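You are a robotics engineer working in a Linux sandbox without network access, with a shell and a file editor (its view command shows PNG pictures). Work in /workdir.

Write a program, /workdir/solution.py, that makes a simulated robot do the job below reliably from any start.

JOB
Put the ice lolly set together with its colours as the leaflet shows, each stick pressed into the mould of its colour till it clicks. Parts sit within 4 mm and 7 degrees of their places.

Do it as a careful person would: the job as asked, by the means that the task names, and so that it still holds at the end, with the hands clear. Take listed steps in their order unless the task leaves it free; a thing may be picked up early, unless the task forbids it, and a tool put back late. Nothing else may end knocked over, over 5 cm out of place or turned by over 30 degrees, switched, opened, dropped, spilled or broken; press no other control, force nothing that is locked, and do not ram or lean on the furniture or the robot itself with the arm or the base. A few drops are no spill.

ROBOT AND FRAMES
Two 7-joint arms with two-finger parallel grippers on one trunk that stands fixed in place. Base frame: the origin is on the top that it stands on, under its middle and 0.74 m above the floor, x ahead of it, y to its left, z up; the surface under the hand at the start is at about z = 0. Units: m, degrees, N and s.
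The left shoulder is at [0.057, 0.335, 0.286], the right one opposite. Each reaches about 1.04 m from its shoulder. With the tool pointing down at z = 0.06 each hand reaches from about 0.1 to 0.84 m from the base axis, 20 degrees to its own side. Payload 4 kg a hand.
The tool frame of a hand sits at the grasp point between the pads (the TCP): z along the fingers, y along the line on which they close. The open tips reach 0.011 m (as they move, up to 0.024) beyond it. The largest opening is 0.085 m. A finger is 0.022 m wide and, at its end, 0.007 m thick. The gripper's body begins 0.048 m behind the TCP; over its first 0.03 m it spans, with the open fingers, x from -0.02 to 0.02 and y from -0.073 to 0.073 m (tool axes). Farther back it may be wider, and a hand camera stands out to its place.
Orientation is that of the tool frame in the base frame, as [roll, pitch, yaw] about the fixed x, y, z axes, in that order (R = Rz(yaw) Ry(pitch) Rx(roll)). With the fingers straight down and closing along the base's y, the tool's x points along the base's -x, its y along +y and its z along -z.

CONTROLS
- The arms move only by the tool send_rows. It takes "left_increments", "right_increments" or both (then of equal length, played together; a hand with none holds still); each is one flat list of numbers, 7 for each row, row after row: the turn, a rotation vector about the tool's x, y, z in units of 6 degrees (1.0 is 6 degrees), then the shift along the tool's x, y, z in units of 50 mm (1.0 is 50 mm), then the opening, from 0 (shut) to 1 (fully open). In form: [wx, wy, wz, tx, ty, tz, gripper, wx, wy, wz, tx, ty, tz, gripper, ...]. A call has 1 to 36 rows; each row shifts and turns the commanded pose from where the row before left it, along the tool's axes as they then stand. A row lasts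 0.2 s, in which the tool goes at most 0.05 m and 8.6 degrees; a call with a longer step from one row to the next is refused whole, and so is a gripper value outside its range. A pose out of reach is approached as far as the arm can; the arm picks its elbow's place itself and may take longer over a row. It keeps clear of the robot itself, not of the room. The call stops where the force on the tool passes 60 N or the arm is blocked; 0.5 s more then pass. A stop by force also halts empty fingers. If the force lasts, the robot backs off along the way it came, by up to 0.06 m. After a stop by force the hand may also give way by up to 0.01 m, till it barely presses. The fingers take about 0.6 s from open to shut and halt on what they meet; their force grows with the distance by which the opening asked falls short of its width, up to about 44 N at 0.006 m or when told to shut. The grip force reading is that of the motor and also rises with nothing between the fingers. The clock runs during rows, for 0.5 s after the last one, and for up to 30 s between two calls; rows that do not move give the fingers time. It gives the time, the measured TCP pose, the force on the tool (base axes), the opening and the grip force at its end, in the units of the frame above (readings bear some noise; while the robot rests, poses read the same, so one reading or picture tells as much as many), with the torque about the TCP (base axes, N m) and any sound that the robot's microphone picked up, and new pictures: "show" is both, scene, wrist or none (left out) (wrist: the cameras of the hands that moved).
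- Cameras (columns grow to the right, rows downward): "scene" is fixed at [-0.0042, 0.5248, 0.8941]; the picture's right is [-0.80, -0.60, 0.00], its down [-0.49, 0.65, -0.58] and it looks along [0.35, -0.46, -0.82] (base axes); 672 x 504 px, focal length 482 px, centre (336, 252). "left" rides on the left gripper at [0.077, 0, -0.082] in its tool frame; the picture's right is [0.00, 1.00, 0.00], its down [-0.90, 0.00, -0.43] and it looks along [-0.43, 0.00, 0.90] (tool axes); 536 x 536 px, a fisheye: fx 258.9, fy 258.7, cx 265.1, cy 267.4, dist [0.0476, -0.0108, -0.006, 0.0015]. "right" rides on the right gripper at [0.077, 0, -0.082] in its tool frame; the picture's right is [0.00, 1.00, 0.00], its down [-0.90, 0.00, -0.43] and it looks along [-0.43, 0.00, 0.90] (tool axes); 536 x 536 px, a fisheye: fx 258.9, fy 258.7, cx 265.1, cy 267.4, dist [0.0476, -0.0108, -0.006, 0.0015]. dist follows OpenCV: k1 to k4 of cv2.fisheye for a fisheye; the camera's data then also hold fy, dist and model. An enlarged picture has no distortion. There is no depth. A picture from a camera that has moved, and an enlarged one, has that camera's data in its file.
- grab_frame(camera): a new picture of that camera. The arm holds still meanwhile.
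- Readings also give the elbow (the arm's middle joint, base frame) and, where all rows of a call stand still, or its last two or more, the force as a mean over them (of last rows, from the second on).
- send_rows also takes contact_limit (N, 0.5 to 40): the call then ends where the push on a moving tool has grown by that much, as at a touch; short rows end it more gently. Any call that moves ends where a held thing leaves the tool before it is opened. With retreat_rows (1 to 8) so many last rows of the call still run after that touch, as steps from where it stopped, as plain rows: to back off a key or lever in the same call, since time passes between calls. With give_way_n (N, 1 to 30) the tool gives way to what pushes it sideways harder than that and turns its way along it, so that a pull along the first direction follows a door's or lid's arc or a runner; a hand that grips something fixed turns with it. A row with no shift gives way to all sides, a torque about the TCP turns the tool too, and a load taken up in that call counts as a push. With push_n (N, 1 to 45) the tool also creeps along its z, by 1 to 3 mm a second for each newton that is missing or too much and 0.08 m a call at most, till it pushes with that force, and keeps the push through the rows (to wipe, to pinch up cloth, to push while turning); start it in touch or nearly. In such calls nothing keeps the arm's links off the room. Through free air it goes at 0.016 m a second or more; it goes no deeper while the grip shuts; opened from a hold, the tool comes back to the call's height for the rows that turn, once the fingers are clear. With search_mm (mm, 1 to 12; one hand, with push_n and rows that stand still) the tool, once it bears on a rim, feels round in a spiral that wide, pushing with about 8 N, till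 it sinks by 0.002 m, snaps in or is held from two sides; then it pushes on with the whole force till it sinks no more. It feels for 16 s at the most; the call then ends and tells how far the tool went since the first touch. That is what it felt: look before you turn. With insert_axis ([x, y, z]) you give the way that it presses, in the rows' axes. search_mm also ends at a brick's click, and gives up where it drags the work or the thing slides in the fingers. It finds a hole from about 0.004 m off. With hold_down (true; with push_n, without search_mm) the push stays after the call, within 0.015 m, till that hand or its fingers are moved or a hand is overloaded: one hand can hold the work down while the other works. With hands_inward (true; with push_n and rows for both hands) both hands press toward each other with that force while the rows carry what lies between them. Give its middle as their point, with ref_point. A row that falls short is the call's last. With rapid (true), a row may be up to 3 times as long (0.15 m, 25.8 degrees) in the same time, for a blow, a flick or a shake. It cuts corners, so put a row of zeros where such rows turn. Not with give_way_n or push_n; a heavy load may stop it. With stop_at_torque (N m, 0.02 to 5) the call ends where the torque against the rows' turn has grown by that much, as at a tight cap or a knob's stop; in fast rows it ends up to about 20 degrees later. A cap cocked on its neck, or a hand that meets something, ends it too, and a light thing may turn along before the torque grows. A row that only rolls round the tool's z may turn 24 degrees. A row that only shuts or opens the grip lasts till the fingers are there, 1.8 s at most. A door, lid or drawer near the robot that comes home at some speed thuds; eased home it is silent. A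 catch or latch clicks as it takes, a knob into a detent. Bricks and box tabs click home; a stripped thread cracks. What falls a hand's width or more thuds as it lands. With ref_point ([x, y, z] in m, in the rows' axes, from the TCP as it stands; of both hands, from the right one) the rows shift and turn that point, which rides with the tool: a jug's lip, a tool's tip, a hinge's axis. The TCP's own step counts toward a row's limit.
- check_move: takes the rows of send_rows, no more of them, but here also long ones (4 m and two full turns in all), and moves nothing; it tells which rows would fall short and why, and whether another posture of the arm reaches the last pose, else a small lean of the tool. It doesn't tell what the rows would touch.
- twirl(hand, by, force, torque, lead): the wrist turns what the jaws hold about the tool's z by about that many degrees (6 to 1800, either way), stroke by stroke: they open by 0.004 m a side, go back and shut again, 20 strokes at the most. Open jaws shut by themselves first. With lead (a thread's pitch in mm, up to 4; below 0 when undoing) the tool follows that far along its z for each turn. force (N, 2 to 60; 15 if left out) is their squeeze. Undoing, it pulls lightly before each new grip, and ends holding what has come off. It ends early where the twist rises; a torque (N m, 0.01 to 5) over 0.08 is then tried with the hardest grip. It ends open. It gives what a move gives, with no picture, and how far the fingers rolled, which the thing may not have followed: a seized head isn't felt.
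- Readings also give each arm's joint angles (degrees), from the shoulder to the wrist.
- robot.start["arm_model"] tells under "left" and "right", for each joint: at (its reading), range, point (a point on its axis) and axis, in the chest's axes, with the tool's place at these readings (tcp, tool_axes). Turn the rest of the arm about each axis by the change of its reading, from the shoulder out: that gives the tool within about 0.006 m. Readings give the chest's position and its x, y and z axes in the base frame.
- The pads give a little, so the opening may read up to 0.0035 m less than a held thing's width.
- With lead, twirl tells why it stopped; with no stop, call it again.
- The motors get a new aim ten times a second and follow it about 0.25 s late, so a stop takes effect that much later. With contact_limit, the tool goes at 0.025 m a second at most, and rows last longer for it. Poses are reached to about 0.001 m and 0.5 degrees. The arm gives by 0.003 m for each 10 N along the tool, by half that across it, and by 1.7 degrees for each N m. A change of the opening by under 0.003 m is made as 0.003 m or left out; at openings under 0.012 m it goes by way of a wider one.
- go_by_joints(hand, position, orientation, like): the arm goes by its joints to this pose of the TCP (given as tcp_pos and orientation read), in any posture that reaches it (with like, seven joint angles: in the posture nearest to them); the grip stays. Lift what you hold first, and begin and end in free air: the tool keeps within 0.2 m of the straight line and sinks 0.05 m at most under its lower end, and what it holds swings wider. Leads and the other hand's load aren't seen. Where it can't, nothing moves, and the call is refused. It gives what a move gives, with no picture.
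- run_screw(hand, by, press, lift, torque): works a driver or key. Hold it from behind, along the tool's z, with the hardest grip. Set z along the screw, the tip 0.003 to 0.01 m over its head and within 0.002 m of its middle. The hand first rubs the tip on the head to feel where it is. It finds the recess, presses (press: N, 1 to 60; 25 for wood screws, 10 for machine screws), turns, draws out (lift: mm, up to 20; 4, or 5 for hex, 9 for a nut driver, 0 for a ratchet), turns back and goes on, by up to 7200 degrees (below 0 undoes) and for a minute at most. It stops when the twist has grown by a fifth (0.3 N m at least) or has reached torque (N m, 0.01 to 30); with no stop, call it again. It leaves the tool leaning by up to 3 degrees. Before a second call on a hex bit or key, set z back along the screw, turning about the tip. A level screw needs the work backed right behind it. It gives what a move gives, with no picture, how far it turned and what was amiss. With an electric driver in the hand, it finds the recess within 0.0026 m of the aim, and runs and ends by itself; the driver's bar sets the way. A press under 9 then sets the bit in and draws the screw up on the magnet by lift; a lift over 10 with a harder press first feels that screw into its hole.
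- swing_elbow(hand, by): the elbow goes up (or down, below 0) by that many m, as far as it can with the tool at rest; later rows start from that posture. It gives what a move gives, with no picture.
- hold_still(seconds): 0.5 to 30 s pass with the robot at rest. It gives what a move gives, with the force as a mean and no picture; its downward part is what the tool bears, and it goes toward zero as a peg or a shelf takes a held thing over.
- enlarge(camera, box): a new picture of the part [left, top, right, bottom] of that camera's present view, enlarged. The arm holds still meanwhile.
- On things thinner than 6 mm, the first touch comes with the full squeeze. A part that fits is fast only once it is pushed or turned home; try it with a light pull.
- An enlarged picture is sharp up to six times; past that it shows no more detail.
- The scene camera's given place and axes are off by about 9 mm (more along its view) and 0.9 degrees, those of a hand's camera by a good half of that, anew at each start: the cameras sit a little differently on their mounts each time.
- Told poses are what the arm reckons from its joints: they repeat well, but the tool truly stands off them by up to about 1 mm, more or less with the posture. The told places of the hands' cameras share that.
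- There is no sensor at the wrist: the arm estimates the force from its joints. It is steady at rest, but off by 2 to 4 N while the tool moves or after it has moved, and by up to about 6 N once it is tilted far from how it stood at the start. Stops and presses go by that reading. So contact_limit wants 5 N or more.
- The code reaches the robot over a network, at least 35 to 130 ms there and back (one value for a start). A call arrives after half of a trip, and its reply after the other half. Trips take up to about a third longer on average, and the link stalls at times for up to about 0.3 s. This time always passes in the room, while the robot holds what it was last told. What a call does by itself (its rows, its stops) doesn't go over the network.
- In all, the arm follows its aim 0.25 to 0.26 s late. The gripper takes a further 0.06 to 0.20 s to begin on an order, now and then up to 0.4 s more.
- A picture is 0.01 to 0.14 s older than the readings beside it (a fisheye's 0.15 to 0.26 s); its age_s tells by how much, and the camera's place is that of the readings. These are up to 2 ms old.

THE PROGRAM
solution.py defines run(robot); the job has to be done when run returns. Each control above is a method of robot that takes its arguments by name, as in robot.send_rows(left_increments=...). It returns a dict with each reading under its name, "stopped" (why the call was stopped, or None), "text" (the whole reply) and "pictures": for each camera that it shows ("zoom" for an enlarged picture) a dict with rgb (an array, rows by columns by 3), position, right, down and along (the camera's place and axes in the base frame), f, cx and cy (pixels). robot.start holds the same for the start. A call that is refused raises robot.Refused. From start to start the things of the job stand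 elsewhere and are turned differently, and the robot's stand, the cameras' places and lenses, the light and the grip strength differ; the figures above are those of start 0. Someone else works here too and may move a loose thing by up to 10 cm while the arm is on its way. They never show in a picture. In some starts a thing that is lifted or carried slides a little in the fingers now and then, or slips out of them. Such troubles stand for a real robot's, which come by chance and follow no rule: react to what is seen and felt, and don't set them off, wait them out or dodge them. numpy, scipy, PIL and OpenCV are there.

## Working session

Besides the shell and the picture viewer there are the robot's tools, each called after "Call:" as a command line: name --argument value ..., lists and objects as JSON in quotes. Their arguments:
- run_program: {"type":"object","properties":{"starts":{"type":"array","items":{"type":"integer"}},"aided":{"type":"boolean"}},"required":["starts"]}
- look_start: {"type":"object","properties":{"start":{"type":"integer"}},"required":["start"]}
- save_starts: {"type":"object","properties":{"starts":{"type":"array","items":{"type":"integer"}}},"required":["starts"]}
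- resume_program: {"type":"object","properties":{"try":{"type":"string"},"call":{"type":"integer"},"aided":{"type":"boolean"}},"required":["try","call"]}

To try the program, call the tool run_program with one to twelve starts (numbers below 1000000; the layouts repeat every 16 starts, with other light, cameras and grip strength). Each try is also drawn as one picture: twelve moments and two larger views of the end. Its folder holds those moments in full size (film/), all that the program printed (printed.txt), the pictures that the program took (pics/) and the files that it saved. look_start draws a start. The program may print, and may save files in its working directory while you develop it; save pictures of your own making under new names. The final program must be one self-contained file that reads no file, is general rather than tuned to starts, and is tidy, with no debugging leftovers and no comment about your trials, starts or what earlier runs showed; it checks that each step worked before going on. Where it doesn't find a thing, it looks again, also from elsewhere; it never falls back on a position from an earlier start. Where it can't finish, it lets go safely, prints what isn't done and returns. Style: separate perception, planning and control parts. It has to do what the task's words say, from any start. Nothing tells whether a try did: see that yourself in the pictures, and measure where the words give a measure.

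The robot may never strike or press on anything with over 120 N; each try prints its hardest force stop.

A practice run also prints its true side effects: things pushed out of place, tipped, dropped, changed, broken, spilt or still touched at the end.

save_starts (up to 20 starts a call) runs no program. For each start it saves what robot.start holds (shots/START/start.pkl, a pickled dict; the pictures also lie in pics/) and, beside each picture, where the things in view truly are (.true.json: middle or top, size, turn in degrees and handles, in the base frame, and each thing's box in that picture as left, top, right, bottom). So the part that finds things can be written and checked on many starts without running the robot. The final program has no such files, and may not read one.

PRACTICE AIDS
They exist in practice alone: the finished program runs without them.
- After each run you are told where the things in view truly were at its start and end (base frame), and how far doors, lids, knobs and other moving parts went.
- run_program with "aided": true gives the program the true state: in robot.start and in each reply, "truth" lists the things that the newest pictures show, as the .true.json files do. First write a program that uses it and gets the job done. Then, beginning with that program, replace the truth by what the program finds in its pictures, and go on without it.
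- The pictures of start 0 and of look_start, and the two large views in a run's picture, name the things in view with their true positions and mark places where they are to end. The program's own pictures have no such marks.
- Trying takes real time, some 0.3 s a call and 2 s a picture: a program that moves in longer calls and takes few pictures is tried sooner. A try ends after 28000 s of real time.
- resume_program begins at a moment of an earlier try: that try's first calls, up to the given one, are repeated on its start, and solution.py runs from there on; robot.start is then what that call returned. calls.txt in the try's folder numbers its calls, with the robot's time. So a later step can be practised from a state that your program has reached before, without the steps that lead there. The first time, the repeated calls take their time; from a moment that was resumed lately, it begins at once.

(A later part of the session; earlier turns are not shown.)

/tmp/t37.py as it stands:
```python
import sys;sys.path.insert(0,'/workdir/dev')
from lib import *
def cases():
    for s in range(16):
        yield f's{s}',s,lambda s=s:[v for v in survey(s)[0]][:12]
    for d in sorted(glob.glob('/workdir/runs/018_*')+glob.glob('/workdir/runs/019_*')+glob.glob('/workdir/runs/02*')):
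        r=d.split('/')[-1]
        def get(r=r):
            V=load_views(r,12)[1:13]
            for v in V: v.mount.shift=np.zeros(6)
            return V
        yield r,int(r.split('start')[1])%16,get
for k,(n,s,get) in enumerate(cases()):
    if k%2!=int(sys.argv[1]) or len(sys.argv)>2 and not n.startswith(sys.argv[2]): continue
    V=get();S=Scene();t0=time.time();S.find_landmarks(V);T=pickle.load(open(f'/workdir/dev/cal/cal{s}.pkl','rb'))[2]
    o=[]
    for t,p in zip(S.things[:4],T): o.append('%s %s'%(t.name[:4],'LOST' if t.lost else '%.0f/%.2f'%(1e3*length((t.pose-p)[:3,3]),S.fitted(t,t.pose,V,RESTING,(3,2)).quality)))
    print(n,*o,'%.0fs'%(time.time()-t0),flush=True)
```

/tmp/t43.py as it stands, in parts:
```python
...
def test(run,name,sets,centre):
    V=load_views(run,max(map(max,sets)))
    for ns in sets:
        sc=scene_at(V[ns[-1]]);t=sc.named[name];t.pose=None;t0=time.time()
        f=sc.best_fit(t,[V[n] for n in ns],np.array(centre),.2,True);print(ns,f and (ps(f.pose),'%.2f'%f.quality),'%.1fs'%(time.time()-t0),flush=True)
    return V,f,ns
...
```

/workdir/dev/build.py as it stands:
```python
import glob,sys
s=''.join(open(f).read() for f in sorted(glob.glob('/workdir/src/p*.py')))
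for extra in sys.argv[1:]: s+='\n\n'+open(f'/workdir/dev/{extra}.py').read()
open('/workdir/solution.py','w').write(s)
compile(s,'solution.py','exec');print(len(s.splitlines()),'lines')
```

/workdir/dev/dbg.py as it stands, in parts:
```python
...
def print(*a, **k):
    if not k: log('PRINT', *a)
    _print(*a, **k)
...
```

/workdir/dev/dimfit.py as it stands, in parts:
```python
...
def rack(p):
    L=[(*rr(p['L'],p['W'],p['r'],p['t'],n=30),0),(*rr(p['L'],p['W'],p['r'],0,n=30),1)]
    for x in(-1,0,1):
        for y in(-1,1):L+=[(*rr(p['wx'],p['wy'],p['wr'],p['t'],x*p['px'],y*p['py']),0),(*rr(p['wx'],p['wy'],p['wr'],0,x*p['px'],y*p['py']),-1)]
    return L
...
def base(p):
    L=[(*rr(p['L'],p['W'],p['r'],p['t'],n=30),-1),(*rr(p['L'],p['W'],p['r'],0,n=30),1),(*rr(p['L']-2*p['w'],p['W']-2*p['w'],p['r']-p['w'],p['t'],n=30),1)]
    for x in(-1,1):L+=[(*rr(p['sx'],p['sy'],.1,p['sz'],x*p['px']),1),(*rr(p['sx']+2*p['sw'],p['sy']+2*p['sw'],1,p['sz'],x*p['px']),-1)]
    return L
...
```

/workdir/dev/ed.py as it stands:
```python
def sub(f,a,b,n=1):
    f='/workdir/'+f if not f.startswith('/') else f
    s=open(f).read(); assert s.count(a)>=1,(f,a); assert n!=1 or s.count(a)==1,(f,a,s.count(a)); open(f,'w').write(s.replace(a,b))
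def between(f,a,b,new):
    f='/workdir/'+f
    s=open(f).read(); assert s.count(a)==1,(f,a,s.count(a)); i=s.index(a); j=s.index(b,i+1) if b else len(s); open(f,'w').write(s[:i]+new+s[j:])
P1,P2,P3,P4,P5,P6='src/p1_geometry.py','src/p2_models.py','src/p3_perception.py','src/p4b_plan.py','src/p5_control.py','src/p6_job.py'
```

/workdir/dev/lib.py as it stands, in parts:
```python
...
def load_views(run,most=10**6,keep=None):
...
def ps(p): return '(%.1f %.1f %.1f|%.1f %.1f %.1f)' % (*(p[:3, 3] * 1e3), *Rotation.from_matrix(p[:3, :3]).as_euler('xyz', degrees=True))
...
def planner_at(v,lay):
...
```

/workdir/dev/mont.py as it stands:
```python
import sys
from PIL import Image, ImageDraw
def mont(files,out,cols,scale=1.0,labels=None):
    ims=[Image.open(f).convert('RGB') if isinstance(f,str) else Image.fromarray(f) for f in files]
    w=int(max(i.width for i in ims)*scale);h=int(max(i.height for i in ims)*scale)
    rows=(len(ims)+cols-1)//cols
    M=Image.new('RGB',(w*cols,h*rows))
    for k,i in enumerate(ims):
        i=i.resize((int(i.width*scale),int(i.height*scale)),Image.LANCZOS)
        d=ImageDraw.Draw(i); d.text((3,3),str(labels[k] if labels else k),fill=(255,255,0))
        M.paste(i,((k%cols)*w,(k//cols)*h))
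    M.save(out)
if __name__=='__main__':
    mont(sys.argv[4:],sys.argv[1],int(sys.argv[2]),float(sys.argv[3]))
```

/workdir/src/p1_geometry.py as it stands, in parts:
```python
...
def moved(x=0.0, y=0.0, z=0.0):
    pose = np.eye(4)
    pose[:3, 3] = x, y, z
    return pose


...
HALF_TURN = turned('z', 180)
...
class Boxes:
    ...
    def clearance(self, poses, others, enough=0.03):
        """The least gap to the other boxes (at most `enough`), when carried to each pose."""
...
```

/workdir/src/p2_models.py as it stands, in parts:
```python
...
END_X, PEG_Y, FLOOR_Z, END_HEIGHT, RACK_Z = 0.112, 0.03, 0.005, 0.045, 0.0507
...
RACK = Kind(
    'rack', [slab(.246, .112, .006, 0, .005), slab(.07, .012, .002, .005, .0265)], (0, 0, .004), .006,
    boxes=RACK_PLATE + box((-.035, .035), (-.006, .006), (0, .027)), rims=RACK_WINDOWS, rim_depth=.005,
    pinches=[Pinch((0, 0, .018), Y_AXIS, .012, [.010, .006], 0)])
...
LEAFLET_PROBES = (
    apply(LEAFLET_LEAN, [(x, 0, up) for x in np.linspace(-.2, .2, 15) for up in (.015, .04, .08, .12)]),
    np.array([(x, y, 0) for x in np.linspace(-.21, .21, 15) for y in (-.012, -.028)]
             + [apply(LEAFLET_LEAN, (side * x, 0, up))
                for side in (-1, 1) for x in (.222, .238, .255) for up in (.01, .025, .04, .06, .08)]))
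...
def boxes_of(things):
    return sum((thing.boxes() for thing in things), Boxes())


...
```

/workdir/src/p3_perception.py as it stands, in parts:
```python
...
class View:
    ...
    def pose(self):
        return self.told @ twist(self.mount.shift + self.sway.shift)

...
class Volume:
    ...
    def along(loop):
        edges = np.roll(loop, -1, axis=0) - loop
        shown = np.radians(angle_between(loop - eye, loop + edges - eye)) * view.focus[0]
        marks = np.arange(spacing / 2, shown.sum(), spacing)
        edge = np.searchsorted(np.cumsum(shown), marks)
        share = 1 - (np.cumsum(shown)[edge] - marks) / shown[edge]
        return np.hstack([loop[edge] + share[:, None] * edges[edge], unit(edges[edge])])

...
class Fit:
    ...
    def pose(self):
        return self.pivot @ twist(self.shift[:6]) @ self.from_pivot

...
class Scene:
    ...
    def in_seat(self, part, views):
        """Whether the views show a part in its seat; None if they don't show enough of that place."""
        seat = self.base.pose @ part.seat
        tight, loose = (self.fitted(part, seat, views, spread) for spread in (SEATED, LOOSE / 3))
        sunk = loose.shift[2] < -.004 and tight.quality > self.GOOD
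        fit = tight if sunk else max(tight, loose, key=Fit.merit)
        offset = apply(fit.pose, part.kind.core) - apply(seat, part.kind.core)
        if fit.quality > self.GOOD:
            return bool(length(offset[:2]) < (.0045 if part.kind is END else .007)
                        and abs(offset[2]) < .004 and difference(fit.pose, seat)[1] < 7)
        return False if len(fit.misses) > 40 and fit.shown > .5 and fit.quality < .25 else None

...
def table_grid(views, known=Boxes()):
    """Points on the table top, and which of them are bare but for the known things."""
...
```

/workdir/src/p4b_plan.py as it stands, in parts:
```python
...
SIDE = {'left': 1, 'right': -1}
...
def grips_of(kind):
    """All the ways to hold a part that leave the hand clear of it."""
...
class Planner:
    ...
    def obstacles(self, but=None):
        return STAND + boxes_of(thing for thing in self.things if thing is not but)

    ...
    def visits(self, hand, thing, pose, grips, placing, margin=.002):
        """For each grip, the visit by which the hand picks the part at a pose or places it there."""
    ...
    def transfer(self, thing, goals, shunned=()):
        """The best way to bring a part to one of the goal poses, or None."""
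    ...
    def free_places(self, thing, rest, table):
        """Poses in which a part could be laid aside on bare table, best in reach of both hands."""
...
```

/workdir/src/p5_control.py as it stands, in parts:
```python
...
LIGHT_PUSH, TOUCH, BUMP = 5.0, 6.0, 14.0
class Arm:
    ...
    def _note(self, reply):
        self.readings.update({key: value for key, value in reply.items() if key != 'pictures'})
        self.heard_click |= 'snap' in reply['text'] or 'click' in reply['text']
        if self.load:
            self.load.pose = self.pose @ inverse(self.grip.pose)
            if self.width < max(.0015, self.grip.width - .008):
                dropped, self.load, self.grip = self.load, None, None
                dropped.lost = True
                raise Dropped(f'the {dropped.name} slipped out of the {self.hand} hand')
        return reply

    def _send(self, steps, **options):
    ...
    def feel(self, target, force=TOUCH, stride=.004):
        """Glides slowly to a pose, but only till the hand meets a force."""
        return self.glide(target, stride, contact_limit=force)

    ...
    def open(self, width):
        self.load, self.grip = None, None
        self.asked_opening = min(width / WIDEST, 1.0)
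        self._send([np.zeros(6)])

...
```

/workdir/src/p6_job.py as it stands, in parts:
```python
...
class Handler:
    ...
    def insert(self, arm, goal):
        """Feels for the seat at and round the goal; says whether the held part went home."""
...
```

View /tmp/m.png

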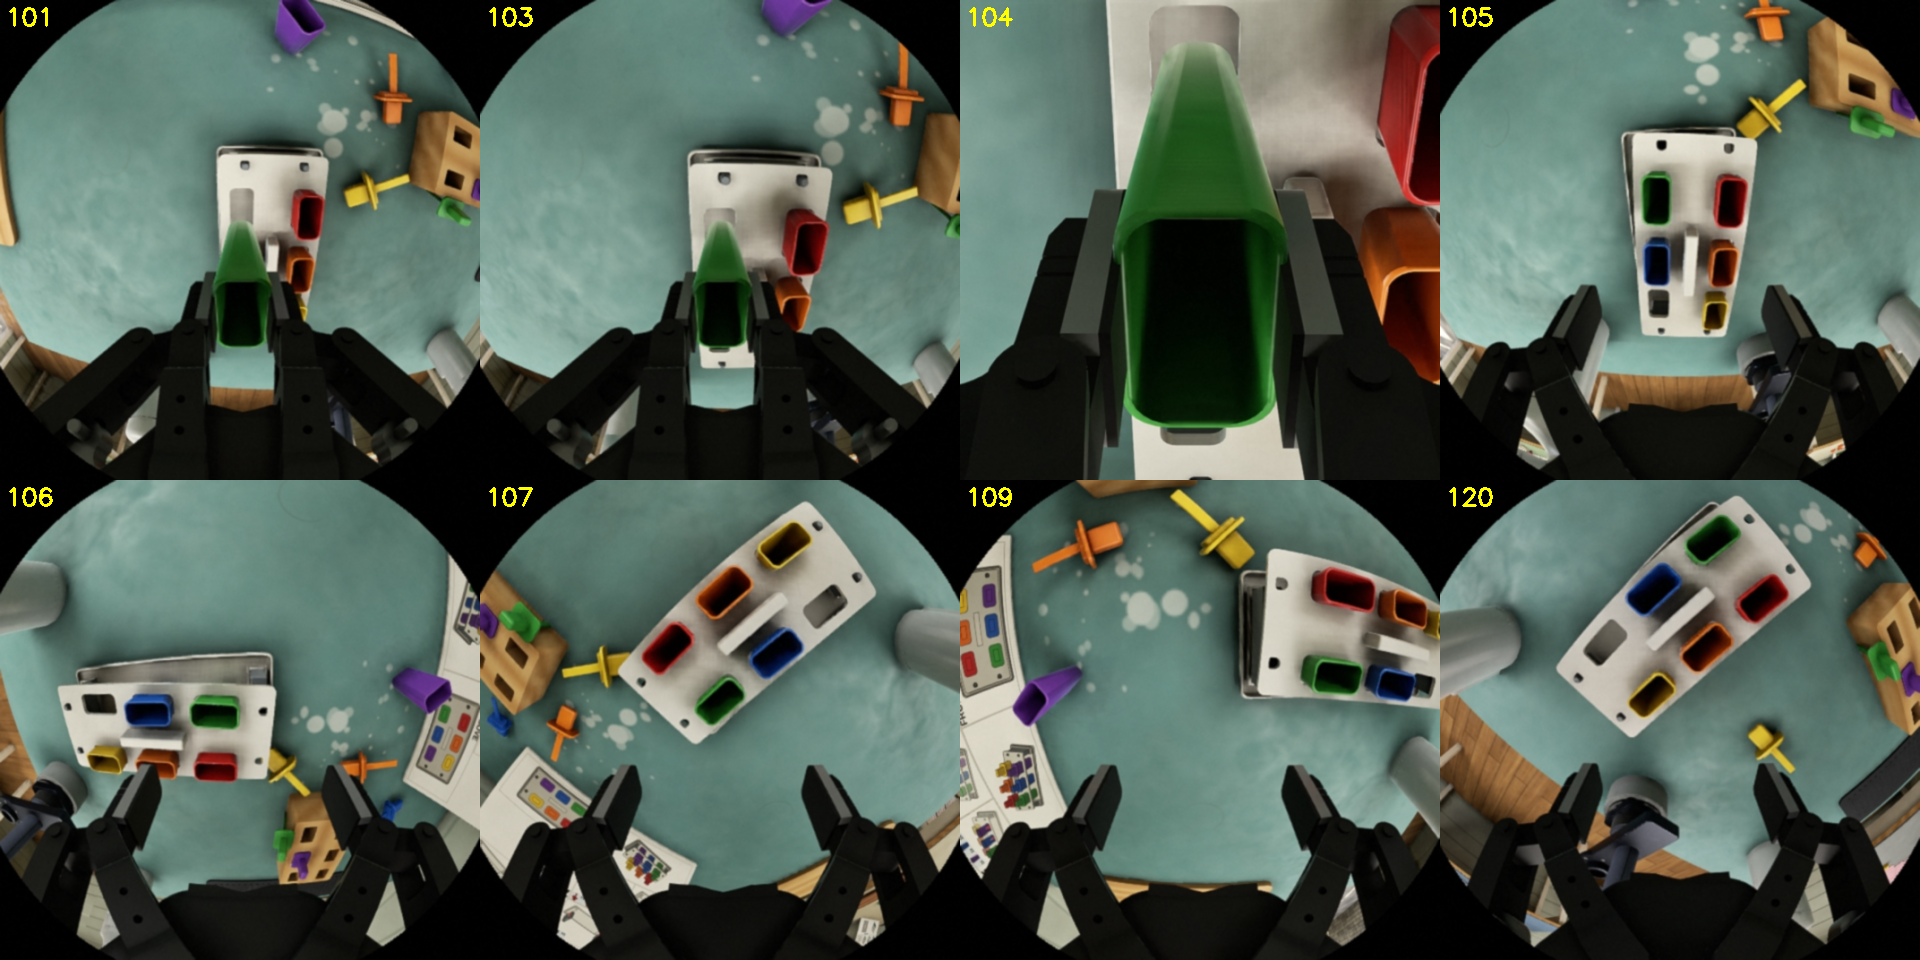

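```bash
cd /workdir; cat > /tmp/e3.py <<'E'
exec(open('/workdir/dev/ed.py').read())
sub(P5,'''                dropped.lost = True
                raise''','''                dropped.lost = True
                # The fingers may have shut in the part's mouth, where any move aside would drag it along.
                self.feel(moved(z=.05) @ self.pose, BUMP)
                raise''')
sub(P3,'''        sunk = loose.shift[2] < -.004 and tight.quality > self.GOOD
''','''        sunk = loose.shift[2] < -.003
''')
E
python /tmp/e3.py; sed -n 26,100p runs/025_start53/log.txt | cut -c1-170; grep -n -B14 -A22 "does not sit" runs/025_start52/log.txt | cut -c1-170
```

```text
   68    best red stick v12 q0.19 f0.25 n187 (430.2 444.8 62.0|0.0 -0.0 17.2) shift [-5.8 -3.2  0.   0.  -0.   1.1  0.2] 3.5s
   68  look_at [-80. -20.   0.]
  117    best red stick v14 q0.19 f0.25 n187 (430.2 444.8 62.0|0.0 -0.0 17.2) shift [-5.8 -3.2  0.   0.  -0.   1.1  0.2] 4.2s
  117  look_at [820.  40.   0.]
  146    best red stick v16 q0.24 f0.21 n190 (432.6 457.4 86.0|0.0 0.0 44.6) shift [-3.4  5.4 -0.   0.   0.  20.5 -0. ] 16.2s
  146  look_at [432.6 457.4  98. ]
  174    best red stick v18 q0.81 f0.89 n239 (512.7 -240.9 15.3|106.0 0.0 -33.0) shift [-1.5  1.4 -0.2  0.   0.   0.5 -0.3] 9.1s
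  174 PLAN #51 second end ('0.9', 'left p0 lean0 pen0', None, 'left p0 lean0 pen0') 0.2s
  195    refit second end v20 q0.84 f0.90 n200 (547.8 320.5 -0.1|-0.0 -0.0 55.2) shift [-1.5 -0.1 -0.1 -0.  -0.  -0.2  0.1] 
  200    refit second end v22 q0.84 f0.76 n419 (547.5 320.6 -0.4|-0.1 -0.0 55.2) shift [-0.3  0.1 -0.4 -0.1 -0.1 -0.   0.2] 
  205    #66 send l {'contact_limit': 6.0} [547.  320.2  46.2] F [ 1.8  0.1 -1.6] w38.5 
  208 PLAN #68 second end ('0.5', None, None, 'left p0 lean0 pen0') 0.1s
  212    held second end v24 q0.82 f0.81 n187 (405.4 206.7 125.2|0.1 -0.4 6.5) shift [ 2.2  3.7 -4.3  0.6  6.6 -0.3 -0.2] 0.9s
  212    refit base v24 q0.92 f0.94 n363 (295.8 197.4 0.1|0.1 0.0 -173.9) shift [-1.4  0.6 -0.2  0.   0.   0.   0.2] 
  219    held second end v26 q0.82 f0.85 n186 (406.9 209.2 29.3|-1.4 0.5 6.5) shift [-1.1 -0.1 -5.6 -0.4  8.4 -0.  -0.1] 0.9s
  219    refit base v26 q0.92 f0.96 n311 (295.6 197.3 -0.0|-0.1 0.0 -174.1) shift [-0.2 -0.1 -0.   0.1  0.  -0.2  0.2] 
  222   insert (406.8 208.9 24.4|0.4 0.2 5.6) goal (407.0 208.9 5.0|0.0 0.0 5.9)
  227    #82 send l {'contact_limit': 6.0} [409.7 210.5  60.3] F [-0.4  1.  -1.1] w15.8 row 7 : 
  233    #88 send l {'contact_limit': 6.0} [410.4 210.7  60.7] F [-1.3 -1.8 -1.1] w15.8 row 7 : 
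  239    #94 send l {'contact_limit': 6.0} [411.2 210.7  60.3] F [-0.6 -0.3 -0.6] w15.8 row 6 : 
  245    #100 send l {'contact_limit': 6.0} [408.9 210.6  60.2] F [-1.4 -0.8 -0.8] w15.8 row 6 : 
  250    #106 send l {'contact_limit': 6.0} [409.3 211.7  60.2] F [-0.6 -0.9 -1.6] w15.8 row 6 : 
  256    #111 send l {'contact_limit': 6.0} [409.6 209.3  60.3] F [-1.4  0.  -1.3] w15.8 row 6 : 
  260    #115 send l {'contact_limit': 6.0} [410.  210.1  60.3] F [ 2.  -0.3 -1.7] w15.8 row 6 : 
  266    #121 send l {'contact_limit': 6.0} [409.6 210.1  60.5] F [-1.5 -0.9 -1.7] w15.8 row 6 : 
  270    #125 send l {'contact_limit': 6.0} [411.3 211.2  60.4] F [-1.  -1.7 -1.4] w15.8 row 5 : 
  276    #131 send l {'contact_limit': 6.0} [408.5 208.9  60.4] F [ 0.2 -1.6  0. ] w15.8 row 5 : 
  282    #137 send l {'contact_limit': 6.0} [410.6 209.8  60. ] F [-1.   0.  -2.3] w15.8 row 7 : 
  287    #143 send l {'contact_limit': 6.0} [408.9 210.8  63.9] F [-0.2  0.5 -1.1] w15.8 row 4 : 
  293    #149 send l {'contact_limit': 6.0} [409.8 212.1  63.3] F [-0.6  0.4 -1.6] w15.8 row 4 : 
  298    #155 send l {'contact_limit': 6.0} [410.6 208.6  60.4] F [-1.  -1.2 -1.7] w15.8 row 6 : 
  304    #161 send l {'contact_limit': 6.0} [412.4 210.3  60.4] F [ 0.4  0.9 -0.7] w15.8 row 6 : 
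  310    #167 send l {'contact_limit': 6.0} [407.5 210.4  60.2] F [-1.1  0.3 -1.8] w15.8 row 6 : 
  315    #173 send l {'contact_limit': 6.0} [409.7 213.1  65.1] F [-0.6 -1.  -0.6] w15.8 row 4 : 
  322    #179 send l {'contact_limit': 6.0} [410.4 207.4  60.3] F [-1.9 -0.7 -1.1] w15.8 row 6 : 
  322   inserted False [ 0.3 -4.4 15.9]
  325 PRINT Trying again: the second end did not go home.
  325 PLAN #181 second end ('0.5', None, None, 'left p0 lean1 pen0') 0.1s
  327    held second end v28 q0.80 f0.87 n177 (406.4 209.2 118.3|1.8 0.3 5.9) shift [ 1.  -0.1  1.7 -0.2 -2.1  0.  -0. ] 0.9s
  327    refit base v28 q0.94 f0.99 n334 (295.6 196.8 -0.1|-0.0 0.0 -174.7) shift [ 0.  -0.6 -0.1  0.  -0.  -0.6  0.2] 
  334    held second end v30 q0.79 f0.87 n184 (407.3 206.9 29.6|1.7 0.1 5.1) shift [ 1.6 -0.5 -1.  -0.2  5.3 -0.2  0. ] 0.9s
  334    refit base v30 q0.84 f0.73 n309 (295.7 197.7 0.2|-0.1 -0.0 -174.7) shift [ 0.1  0.9  0.2  0.1  0.  -0.   0.4] 
  337   insert (407.9 208.2 23.8|0.0 -0.2 5.0) goal (407.2 207.9 5.0|0.0 0.0 5.3)
  343    #196 send l {'contact_limit': 6.0} [408.9 211.4  57.9] F [ 0.4  0.8 -1.4] w15.8 row 10 : 
  343   inserted True [-0.2 -0.3  0.8]
  346    refit base v32 q0.93 f0.96 n413 (295.7 196.0 0.2|-0.1 0.0 -174.6) shift [-0.1 -1.6  0.2  0.1 -0.   0.2  0.4] 
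  346    seated second end v32 q0.86 f0.91 n180 (406.3 208.6 3.9|-0.6 -0.1 -174.9) shift [-0.8  1.7 -1.1  0.6  0.1 -0.3 -0.8] 
  346    seated second end v32 q0.81 f0.58 n177 (406.5 210.7 1.3|-1.8 0.4 -174.9) shift [-0.8  3.1 -3.7  1.9 -0.2 -0.3 -0.4] 
  346 PLAN #200 first end ('3.0', 'right p2 lean0 pen2', None, 'right p2 lean0 pen2') 0.1s
  358    refit first end v34 q0.87 f0.94 n183 (488.6 183.1 -0.1|-0.0 -0.0 166.0) shift [ 0.9 -1.5 -0.1  0.  -0.  -0.1  0. ] 
  361    refit first end v36 q0.92 f0.97 n387 (488.7 183.1 -0.3|-0.0 -0.0 165.9) shift [ 0.1 -0.1 -0.3  0.  -0.  -0.  -0. ] 
  365    #211 send r {'contact_limit': 6.0} [481.3 153.8  45.5] F [-0.9 -1.  -0.3] w38.5 
  368 PLAN #213 first end ('0.4', None, None, 'right p2 lean0 pen0') 0.1s
  372    held first end v38 q0.84 f0.93 n172 (184.3 185.5 124.9|-0.1 -0.5 -174.6) shift [-0.1  1.1  0.5  0.4  0.3 -0.1 -0.3] 0.8s
  372    refit base v38 q0.90 f0.93 n209 (298.7 193.9 0.2|0.0 -0.0 -174.4) shift [ 3.  -2.1  0.2 -0.   0.   0.2  0. ] 
  380    held first end v40 q0.87 f0.97 n175 (187.1 183.0 29.7|-0.0 0.2 -174.5) shift [-0.3 -0.8 -0.2 -0.6  0.   0.  -0.4] 0.8s
  380    refit base v40 q0.91 f0.89 n367 (298.1 193.5 -0.0|0.0 -0.0 -174.5) shift [-0.6 -0.5 -0.  -0.   0.  -0.1  0. ] 
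  383   insert (186.7 182.3 24.1|-0.0 0.2 -174.5) goal (186.7 182.7 5.0|0.0 0.0 -174.5)
  388    #229 send r {'contact_limit': 6.0} [189.8 153.3  51. ] F [-0.1 -1.2 -1.3] w15.8 row 10 : 
  388   inserted True [ 0.7  0.5 -0.1]
  391    refit base v42 q0.89 f0.83 n390 (298.0 193.5 -0.2|-0.0 -0.0 -174.5) shift [-0.1  0.  -0.2 -0.   0.   0.  -0. ] 
  391    seated first end v42 q0.88 f0.98 n171 (187.1 182.8 4.3|0.1 0.1 -174.4) shift [ 0.4  0.2 -0.7 -0.1 -0.1  0.  -0.4] 
  391    seated first end v42 q0.88 f0.96 n182 (187.3 180.7 2.4|3.0 0.4 -174.3) shift [ 0.4 -0.5 -2.6 -2.9 -0.6  0.1 -0.5] 
  391 PLAN #233 rack ('1.4', 'left p0 lean0 pen0', None, 'left p0 lean0 pen0') 0.0s
  407    refit rack v43 q0.90 f0.90 n472 (178.0 -105.0 0.8|0.0 0.1 121.5) shift [-0.8  1.2  0.8 -0.1 -0.  -0.  -0.3] 
  412    refit rack v44 q0.85 f0.86 n994 (177.5 -105.1 0.9|0.0 -0.0 121.4) shift [-0.5 -0.1  0.9 -0.   0.  -0.  -0.5] 
  418    #249 send l {'contact_limit': 6.0} [ 177.4 -105.    32.6] F [ 0.   0.1 -1.3] w33.5 
  421    #251 send l {} [ 177.8 -104.9   93.5] F [-0.1 -0.6 -2.7] w0.0 row 6 : the held thing left the tool
  421 PRINT Looking everything over: the rack slipped out of the left hand.
  421  look_at [298.  193.5   5. ]
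  448    refit base v47 q0.92 f0.86 n602 (294.7 196.6 0.6|-0.0 0.0 -174.6) shift [-3.3  3.1  0.6  0.  -0.  -0.1  0.1] 
  448    seated second end v47 q0.77 f0.80 n128 (407.5 208.8 4.8|0.0 0.3 -175.1) shift [ 1.1  1.6 -0.2 -0.  -0.3 -0.5 -0.1] 
  448    seated second end v47 q0.80 f0.90 n128 (408.2 208.8 5.0|0.1 1.5 -175.0) shift [ 1.2  1.6  0.   0.  -1.5 -0.4 -0.2] 
  448    seated first end v47 q0.72 f0.95 n122 (184.7 186.2 4.4|-0.0 -0.1 -174.3) shift [ 1.5  0.1 -0.6  0.   0.1  0.3 -0. ] 
  448    seated first end v47 q0.70 f0.92 n123 (184.8 186.3 4.1|-0.2 0.1 -174.3) shift [ 1.5  0.1 -0.9  0.2 -0.   0.2  0. ] 
299- 1154    seated green mould v208 q0.54 f0.82 n130 (237.4 -114.6 4.6|0.0 -0.5 -2.4) shift [ 0.2  2.1 -0.4 -0.  -0.5  0.2 -0.3] 
300- 1154    refit rack v208 q0.56 f0.57 n235 (304.4 -88.2 50.5|-0.0 -0.0 -3.1) shift [ 0.3 -1.4 -0.2 -0.  -0.  -0.4  0.3] 
301- 1154    seated green mould v208 q0.52 f0.83 n130 (237.4 -114.7 4.6|0.0 -0.6 -2.8) shift [ 0.1  2.9 -0.4  0.  -0.6  0.3 -0.3] 
302- 1160    held green stick v210 q0.78 f0.93 n103 (236.2 -115.2 154.8|0.1 0.2 -2.7) shift [-0.  -0.4  0.5  0.1 -0.1  0.   0.1] 0.7s
303- 1160    seated green mould v210 q0.59 f0.68 n108 (236.4 -114.6 4.8|-0.3 -0.0 -2.4) shift [-0.3  3.2 -0.2 -0.3 -0.   0.7 -0.2] 
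304- 1160    refit rack v210 q0.78 f0.81 n221 (303.9 -86.8 49.9|-0.0 -0.0 -3.0) shift [-0.5  1.3 -0.8 -0.  -0.   0.1 -0.4] 
305- 1160    seated green mould v210 q0.58 f0.71 n110 (236.7 -114.2 4.8|0.1 -0.2 -2.9) shift [ 0.3  2.1 -0.2  0.1 -0.2  0.1 -0.1] 
306- 1162   insert (236.9 -114.1 150.2|-0.3 -0.2 -2.7) goal (236.5 -114.3 85.0|0.0 0.0 -3.0)
307- 1167    #669 send l {'contact_limit': 6.0} [ 237.4 -114.2  115.3] F [-1.8  0.2  2.6] w11.9 
308- 1170    #670 send l {'contact_limit': 25} [ 236.9 -114.7  113.8] F [-1.6  2.2  1.6] w11.9 row 9 :  heard: snap
309- 1170   inserted True [-0.4 -0.8 -4.9]
310- 1172    refit rack v212 q0.72 f0.74 n374 (305.1 -86.4 50.5|0.0 -0.1 -2.6) shift [ 1.2  0.5 -0.2  0.  -0.1  0.4  0.3] 
311- 1172    seated green stick v212 q0.76 f0.92 n148 (236.6 -115.0 80.7|0.2 -0.3 -2.9) shift [-1.1  1.2 -4.3  0.2 -0.3 -0.3 -0.4] 
312- 1172    seated green stick v212 q0.69 f0.87 n140 (236.1 -115.0 79.5|0.0 -0.5 -3.1) shift [-1.7  1.3 -5.5  0.  -0.5 -0.4  0. ] 
313: 1172 PRINT Trying again: the green stick does not sit in its place.
314- 1172 LOCATE green stick
315- 1172  look_at [ 240. -120.    0.]
316- 1177    seated green stick v214 q0.79 f0.79 n154 (236.8 -115.1 83.6|-0.1 0.2 -3.0) shift [-0.8  1.2 -1.4 -0.1  0.3 -0.4 -0.7] 
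317- 1177    seated green stick v214 q0.78 f0.83 n153 (236.8 -115.0 81.9|-0.9 -1.5 -3.0) shift [-1.2  1.5 -3.1 -1.  -1.5 -0.4 -0.4] 
318- 1177 PLAN #679 purple stick ('4.6', 'left p2 lean15 pen0', 'right p0 lean60 pen0', 'right p0 lean0 pen0') 0.5s
319- 1183    refit purple stick v216 q0.89 f0.97 n208 (763.9 236.2 9.5|105.1 0.3 -48.9) shift [-1.  -1.  -5.7  0.6  1.   0.5  0.2] 
320- 1188    refit purple stick v218 q0.82 f0.86 n386 (763.8 236.3 10.2|105.5 0.4 -48.8) shift [-0.1  0.1 -5.   0.3 -0.2  0.2 -0.3] 
321- 1192    #694 send l {'contact_limit': 6.0} [787.  256.   40.2] F [-1.1  2.1  2.4] w32.7 
322- 1196 PLAN #696 purple stick ('3.9', None, 'right p0 lean60 pen0', 'right p0 lean0 pen0') 0.3s
323- 1211    held purple stick v220 q0.69 f0.95 n48 (500.3 -251.0 114.0|67.9 -0.5 1.0) shift [-3.1 -0.6  2.5 -0.8  0.8 -0.8 -0.1] 0.6s
324- 1211    held purple stick v222 q0.80 f0.96 n143 (499.5 -241.7 121.4|60.2 -0.4 0.4) shift [ 7.1 -0.4 -1.   0.2 -0.8  0.6  0.1] 0.7s
325- 1215    held purple stick v224 q0.83 f0.86 n322 (499.3 -242.5 121.8|60.2 -0.1 0.9) shift [-0.9 -0.5 -0.   0.  -0.  -0.6 -0.1] 1.2s
326- 1222    #712 send r {'contact_limit': 6.0} [ 499.6 -270.9  137.8] F [-0.4 -2.1  0.9] w34.0 
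327- 1226    held purple stick v226 q0.82 f0.95 n99 (500.1 -242.5 120.8|60.4 -0.8 -0.3) shift [-0.1 -1.1  0.5 -0.2 -1.3 -0.   0.1] 0.7s
328- 1226 PLAN #717 purple stick ('0.9', None, None, 'right p0 lean1 pen0') 0.2s
329- 1241    held purple stick v228 q0.79 f0.95 n95 (370.5 -123.1 203.8|-0.2 0.3 177.1) shift [0.3 1.2 0.8 0.1 0.3 0.2 0. ] 0.7s
330- 1241    seated purple mould v228 q0.69 f0.82 n121 (370.5 -120.9 4.8|-0.7 -0.0 -2.4) shift [ 1.   2.3 -0.2 -0.7 -0.   0.3 -0.2] 
331- 1245    held purple stick v230 q0.81 f1.00 n99 (370.8 -119.6 155.5|-0.1 -0.1 177.9) shift [ 0.3 -0.2 -0.3  0.2 -0.1 -0.3  0.1] 0.6s
332- 1245    seated purple mould v230 q0.70 f0.83 n93 (369.8 -120.8 4.9|-0.6 0.3 -2.5) shift [ 0.7  2.2 -0.1 -0.6  0.4  0.1 -0.3] 
333- 1247   insert (370.3 -120.2 150.4|-0.1 -0.1 177.4) goal (370.3 -120.0 85.0|0.0 0.0 177.4)
334- 1251    #729 send r {'contact_limit': 6.0} [ 369.8 -119.3  116. ] F [-2.7  1.2  6.4] w11.9 
335- 1254    #730 send r {'contact_limit': 25} [ 369.7 -118.1  115. ] F [-1.7  0.8  4.8] w11.9 row 8 :  heard: snap
```

```bash
cd /workdir; cat > /tmp/e4.py <<'E'
exec(open('/workdir/dev/ed.py').read())
sub(P3,'''and abs(offset[2]) < .004 and difference''','''and -.008 < offset[2] < .004 and difference''')
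E
python /tmp/e4.py; (OMP_NUM_THREADS=1 timeout 560 python /tmp/t37.py 0 > /tmp/o0 2>&1 & OMP_NUM_THREADS=1 timeout 560 python /tmp/t37.py 1 > /tmp/o1 2>&1; wait); cat /tmp/o0 /tmp/o1 | awk '{print $1,$3,$5,$7,$9,$10}' | column -c 200
```

```text
bash: column: command not found
```

```bash
cd /workdir; cat /tmp/o0 /tmp/o1 | awk '{print $1,$3,$5,$7,$9,$10}' | paste - -
```

```text
s0 3/0.97 1/0.98 1/0.96 1/0.98 14s	s2 3/0.95 1/0.84 1/0.95 2/0.98 7s
s4 3/0.94 1/0.87 1/0.94 1/0.98 18s	s6 3/0.97 1/0.98 1/0.89 1/0.99 14s
s8 3/0.97 1/0.97 0/0.92 2/0.97 12s	s10 2/0.95 2/0.98 1/0.90 1/0.99 14s
s12 3/0.97 1/0.97 0/0.96 1/0.98 7s	s14 2/0.94 2/0.98 1/0.90 2/0.98 6s
018_start0 5/0.98 1/0.98 0/0.96 1/0.99 14s	018_start10 2/0.96 1/0.98 0/0.92 1/0.99 13s
018_start14 3/0.95 1/0.98 2/0.92 1/0.99 15s	018_start3 4/0.97 1/0.98 0/0.95 1/0.99 15s
018_start8 4/0.95 1/0.97 1/0.91 1/0.97 14s	019_start12 3/0.97 1/0.97 1/0.95 1/0.98 7s
019_start15 3/0.94 1/0.86 1/0.92 1/0.99 15s	019_start4 2/0.95 2/0.86 2/0.89 1/0.97 15s
019_start6 2/0.96 1/0.98 0/0.90 1/0.99 15s	020_start33 2/0.97 2/0.97 3/0.88 2/0.99 6s
020_start35 4/0.96 1/0.99 0/0.95 1/0.99 14s	020_start39 4/0.97 2/0.97 1/0.88 2/0.99 7s
020_start43 3/0.98 2/0.99 3/0.88 3/0.98 15s	022_start36 3/0.91 2/0.85 3/0.90 2/0.98 15s
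023_start36 4/0.90 2/0.85 3/0.90 2/0.98 15s	023_start38 4/0.97 2/0.97 2/0.90 2/0.99 7s
023_start41 4/0.97 1/0.99 1/0.95 2/0.98 15s	023_start43 2/0.98 2/0.99 3/0.88 3/0.98 16s
024_start38 4/0.96 2/0.97 2/0.90 2/0.99 7s	024_start41 4/0.98 1/0.99 1/0.94 2/0.98 16s
024_start45 4/0.97 2/0.89 1/0.95 3/0.99 16s	024_start47 4/0.89 3/0.84 2/0.91 3/0.99 15s
025_start49 1/0.97 2/0.98 1/0.88 2/0.99 14s	025_start51 4/0.96 2/0.98 1/0.96 3/0.99 15s
025_start53 3/0.95 1/0.80 2/0.90 1/0.99 7s	025_start55 3/0.97 1/0.97 0/0.88 1/0.99 14s
025_start57 4/0.95 2/0.98 1/0.93 2/0.99 7s	025_start59 3/0.98 2/0.98 1/0.86 2/0.99 15s
s1 2/0.97 1/0.98 0/0.89 1/0.99 13s	s3 3/0.98 1/0.98 1/0.94 2/0.98 14s
s5 3/0.96 1/0.82 1/0.89 1/0.99 7s	s7 3/0.95 1/0.98 1/0.88 1/0.99 9s
s9 3/0.98 1/0.99 0/0.92 1/0.98 8s	s11 2/0.97 1/0.98 0/0.91 1/0.99 10s
s13 3/0.98 1/0.88 1/0.91 2/0.99 8s	s15 2/0.93 1/0.87 1/0.91 1/0.99 15s
018_start1 3/0.98 1/0.98 1/0.88 1/0.99 6s	018_start11 3/0.98 1/0.99 1/0.88 1/0.99 16s
018_start2 3/0.96 1/0.85 0/0.97 1/0.98 7s	018_start7 4/0.96 1/0.98 1/0.87 1/0.99 14s
018_start9 3/0.97 1/0.99 1/0.93 1/0.99 15s	019_start13 3/0.97 1/0.89 1/0.92 1/0.98 15s
019_start24 2/0.97 1/0.95 1/0.87 1/0.98 13s	019_start5 3/0.96 1/0.81 1/0.88 1/0.99 15s
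020_start32 5/0.98 2/0.98 2/0.93 2/0.99 14s	020_start34 4/0.94 1/0.86 2/0.97 1/0.98 14s
020_start36 3/0.90 2/0.85 3/0.92 2/0.98 16s	020_start41 4/0.97 1/0.99 1/0.95 2/0.98 15s
021_start36 4/0.90 2/0.85 3/0.91 2/0.98 15s	023_start34 4/0.94 1/0.86 2/0.97 1/0.99 14s
023_start37 3/0.95 1/0.82 2/0.91 3/0.99 14s	023_start40 2/0.98 1/0.97 1/0.88 2/0.97 12s
023_start42 2/0.96 2/0.98 1/0.92 1/0.99 15s	024_start34 4/0.94 1/0.86 2/0.96 1/0.98 14s
024_start39 4/0.97 2/0.98 1/0.88 2/0.99 7s	024_start44 1/0.98 3/0.96 2/0.93 2/0.98 11s
024_start46 4/0.97 2/0.98 3/0.90 2/0.99 15s	025_start48 5/0.97 1/0.98 1/0.93 1/0.99 14s
025_start50 4/0.95 1/0.84 1/0.95 1/0.99 15s	025_start52 3/0.95 2/0.85 2/0.93 2/0.98 12s
025_start54 2/0.94 2/0.90 1/0.86 1/0.99 10s	025_start56 2/0.96 1/0.97 1/0.90 2/0.97 12s
025_start58 2/0.97 2/0.98 2/0.94 1/0.99 14s	
```

```bash
cd /workdir; cat > /tmp/a6.py <<'E'
import sys;sys.path.insert(0,'/workdir/dev')
from lib import *
rng=np.random.default_rng(int(sys.argv[1]))
runs={}
for d in sorted(glob.glob('/workdir/runs/02[345]_*')): 
    if '025_start48' not in d: runs[int(d.split('start')[1])%16]=d.split('/')[-1]
runs.setdefault(0,'020_start32')
for lay in range(int(sys.argv[1]),16,2):
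    r=runs[lay];V=load_views(r,30)
    n=next(n for n in range(13,31) if all(p[0] is not None for p in V[n].d['things'].values()))
    v=V[n];S,P=planner_at(v,lay);table=table_grid(V[1:13],boxes_of(S.parts));S.table=table
    for a in P.arms.values(): a.load=a.grip=None
    R0,B0=S.rack.pose,S.base.pose;res=Counter();bad=[]
    for k in range(60):
        S.rack.pose,S.base.pose=R0,B0
        for e in S.ends: e.pose=None
        t=(S.rack,S.base)[k%2];a=rng.uniform(0,7);d=rng.uniform(.04,.1)*(k>1)
        t.pose=moved(d*np.cos(a),d*np.sin(a))@t.pose
        if t.kind.solid.clearance(t.pose[None],P.obstacles(t))[0]<0: continue
        for e,x in zip(S.ends,(-END_X,END_X)): e.pose=S.base.pose@moved(x,0,FLOOR_Z)
        seats=[S.base.pose@moved(z=RACK_Z)@tw for tw in (np.eye(4),HALF_TURN)]
        if P.transfer(S.rack,seats): res['direct']+=1;continue
        def leads(place):
            laid=copy.copy(S.rack);laid.pose=place;return P.transfer(laid,seats)
        free=list(filter(leads,P.free_places(S.rack,np.eye(4),table)))
        if free and P.transfer(S.rack,free): res['aside']+=1
        else: res['NO']+=1;bad.append((t.name,ps(t.pose),[h for h in SIDE if any(P.visits(h,S.rack,S.rack.pose,grips_of(RACK),False))],[h for h in SIDE if any(P.visits(h,S.rack,seats[0],grips_of(RACK),True))]))
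    print(lay,r,dict(res),*bad[:3],flush=True)
E
(OMP_NUM_THREADS=1 timeout 560 python /tmp/a6.py 0 > /tmp/o0 2>&1 & OMP_NUM_THREADS=1 timeout 560 python /tmp/a6.py 1 > /tmp/o1 2>&1; wait); cat /tmp/o0 /tmp/o1
```

```text
0 020_start32 {'direct': 37}
2 025_start50 {'direct': 16}
4 025_start52 {'direct': 50}
6 025_start54 {'direct': 26}
8 025_start56 {'direct': 39}
10 025_start58 {'direct': 33}
12 024_start44 {'direct': 45}
14 024_start46 {'direct': 43}
1 025_start49 {'direct': 42, 'NO': 2} ('rack', '(115.7 -9.0 0.5|-0.0 0.0 96.2)', [], ['left', 'right']) ('rack', '(133.4 20.9 0.5|-0.0 0.0 96.2)', [], ['left', 'right'])
3 025_start51 {'direct': 36}
5 025_start53 {'direct': 28}
7 025_start55 {'direct': 31}
9 025_start57 {'direct': 21}
11 025_start59 {'direct': 21}
13 024_start45 {'direct': 21}
15 024_start47 {'direct': 28}
```

```bash
cd /workdir; python dev/build.py dbg; awk 'length>120' src/*.py
```

```text
2235 lines
```

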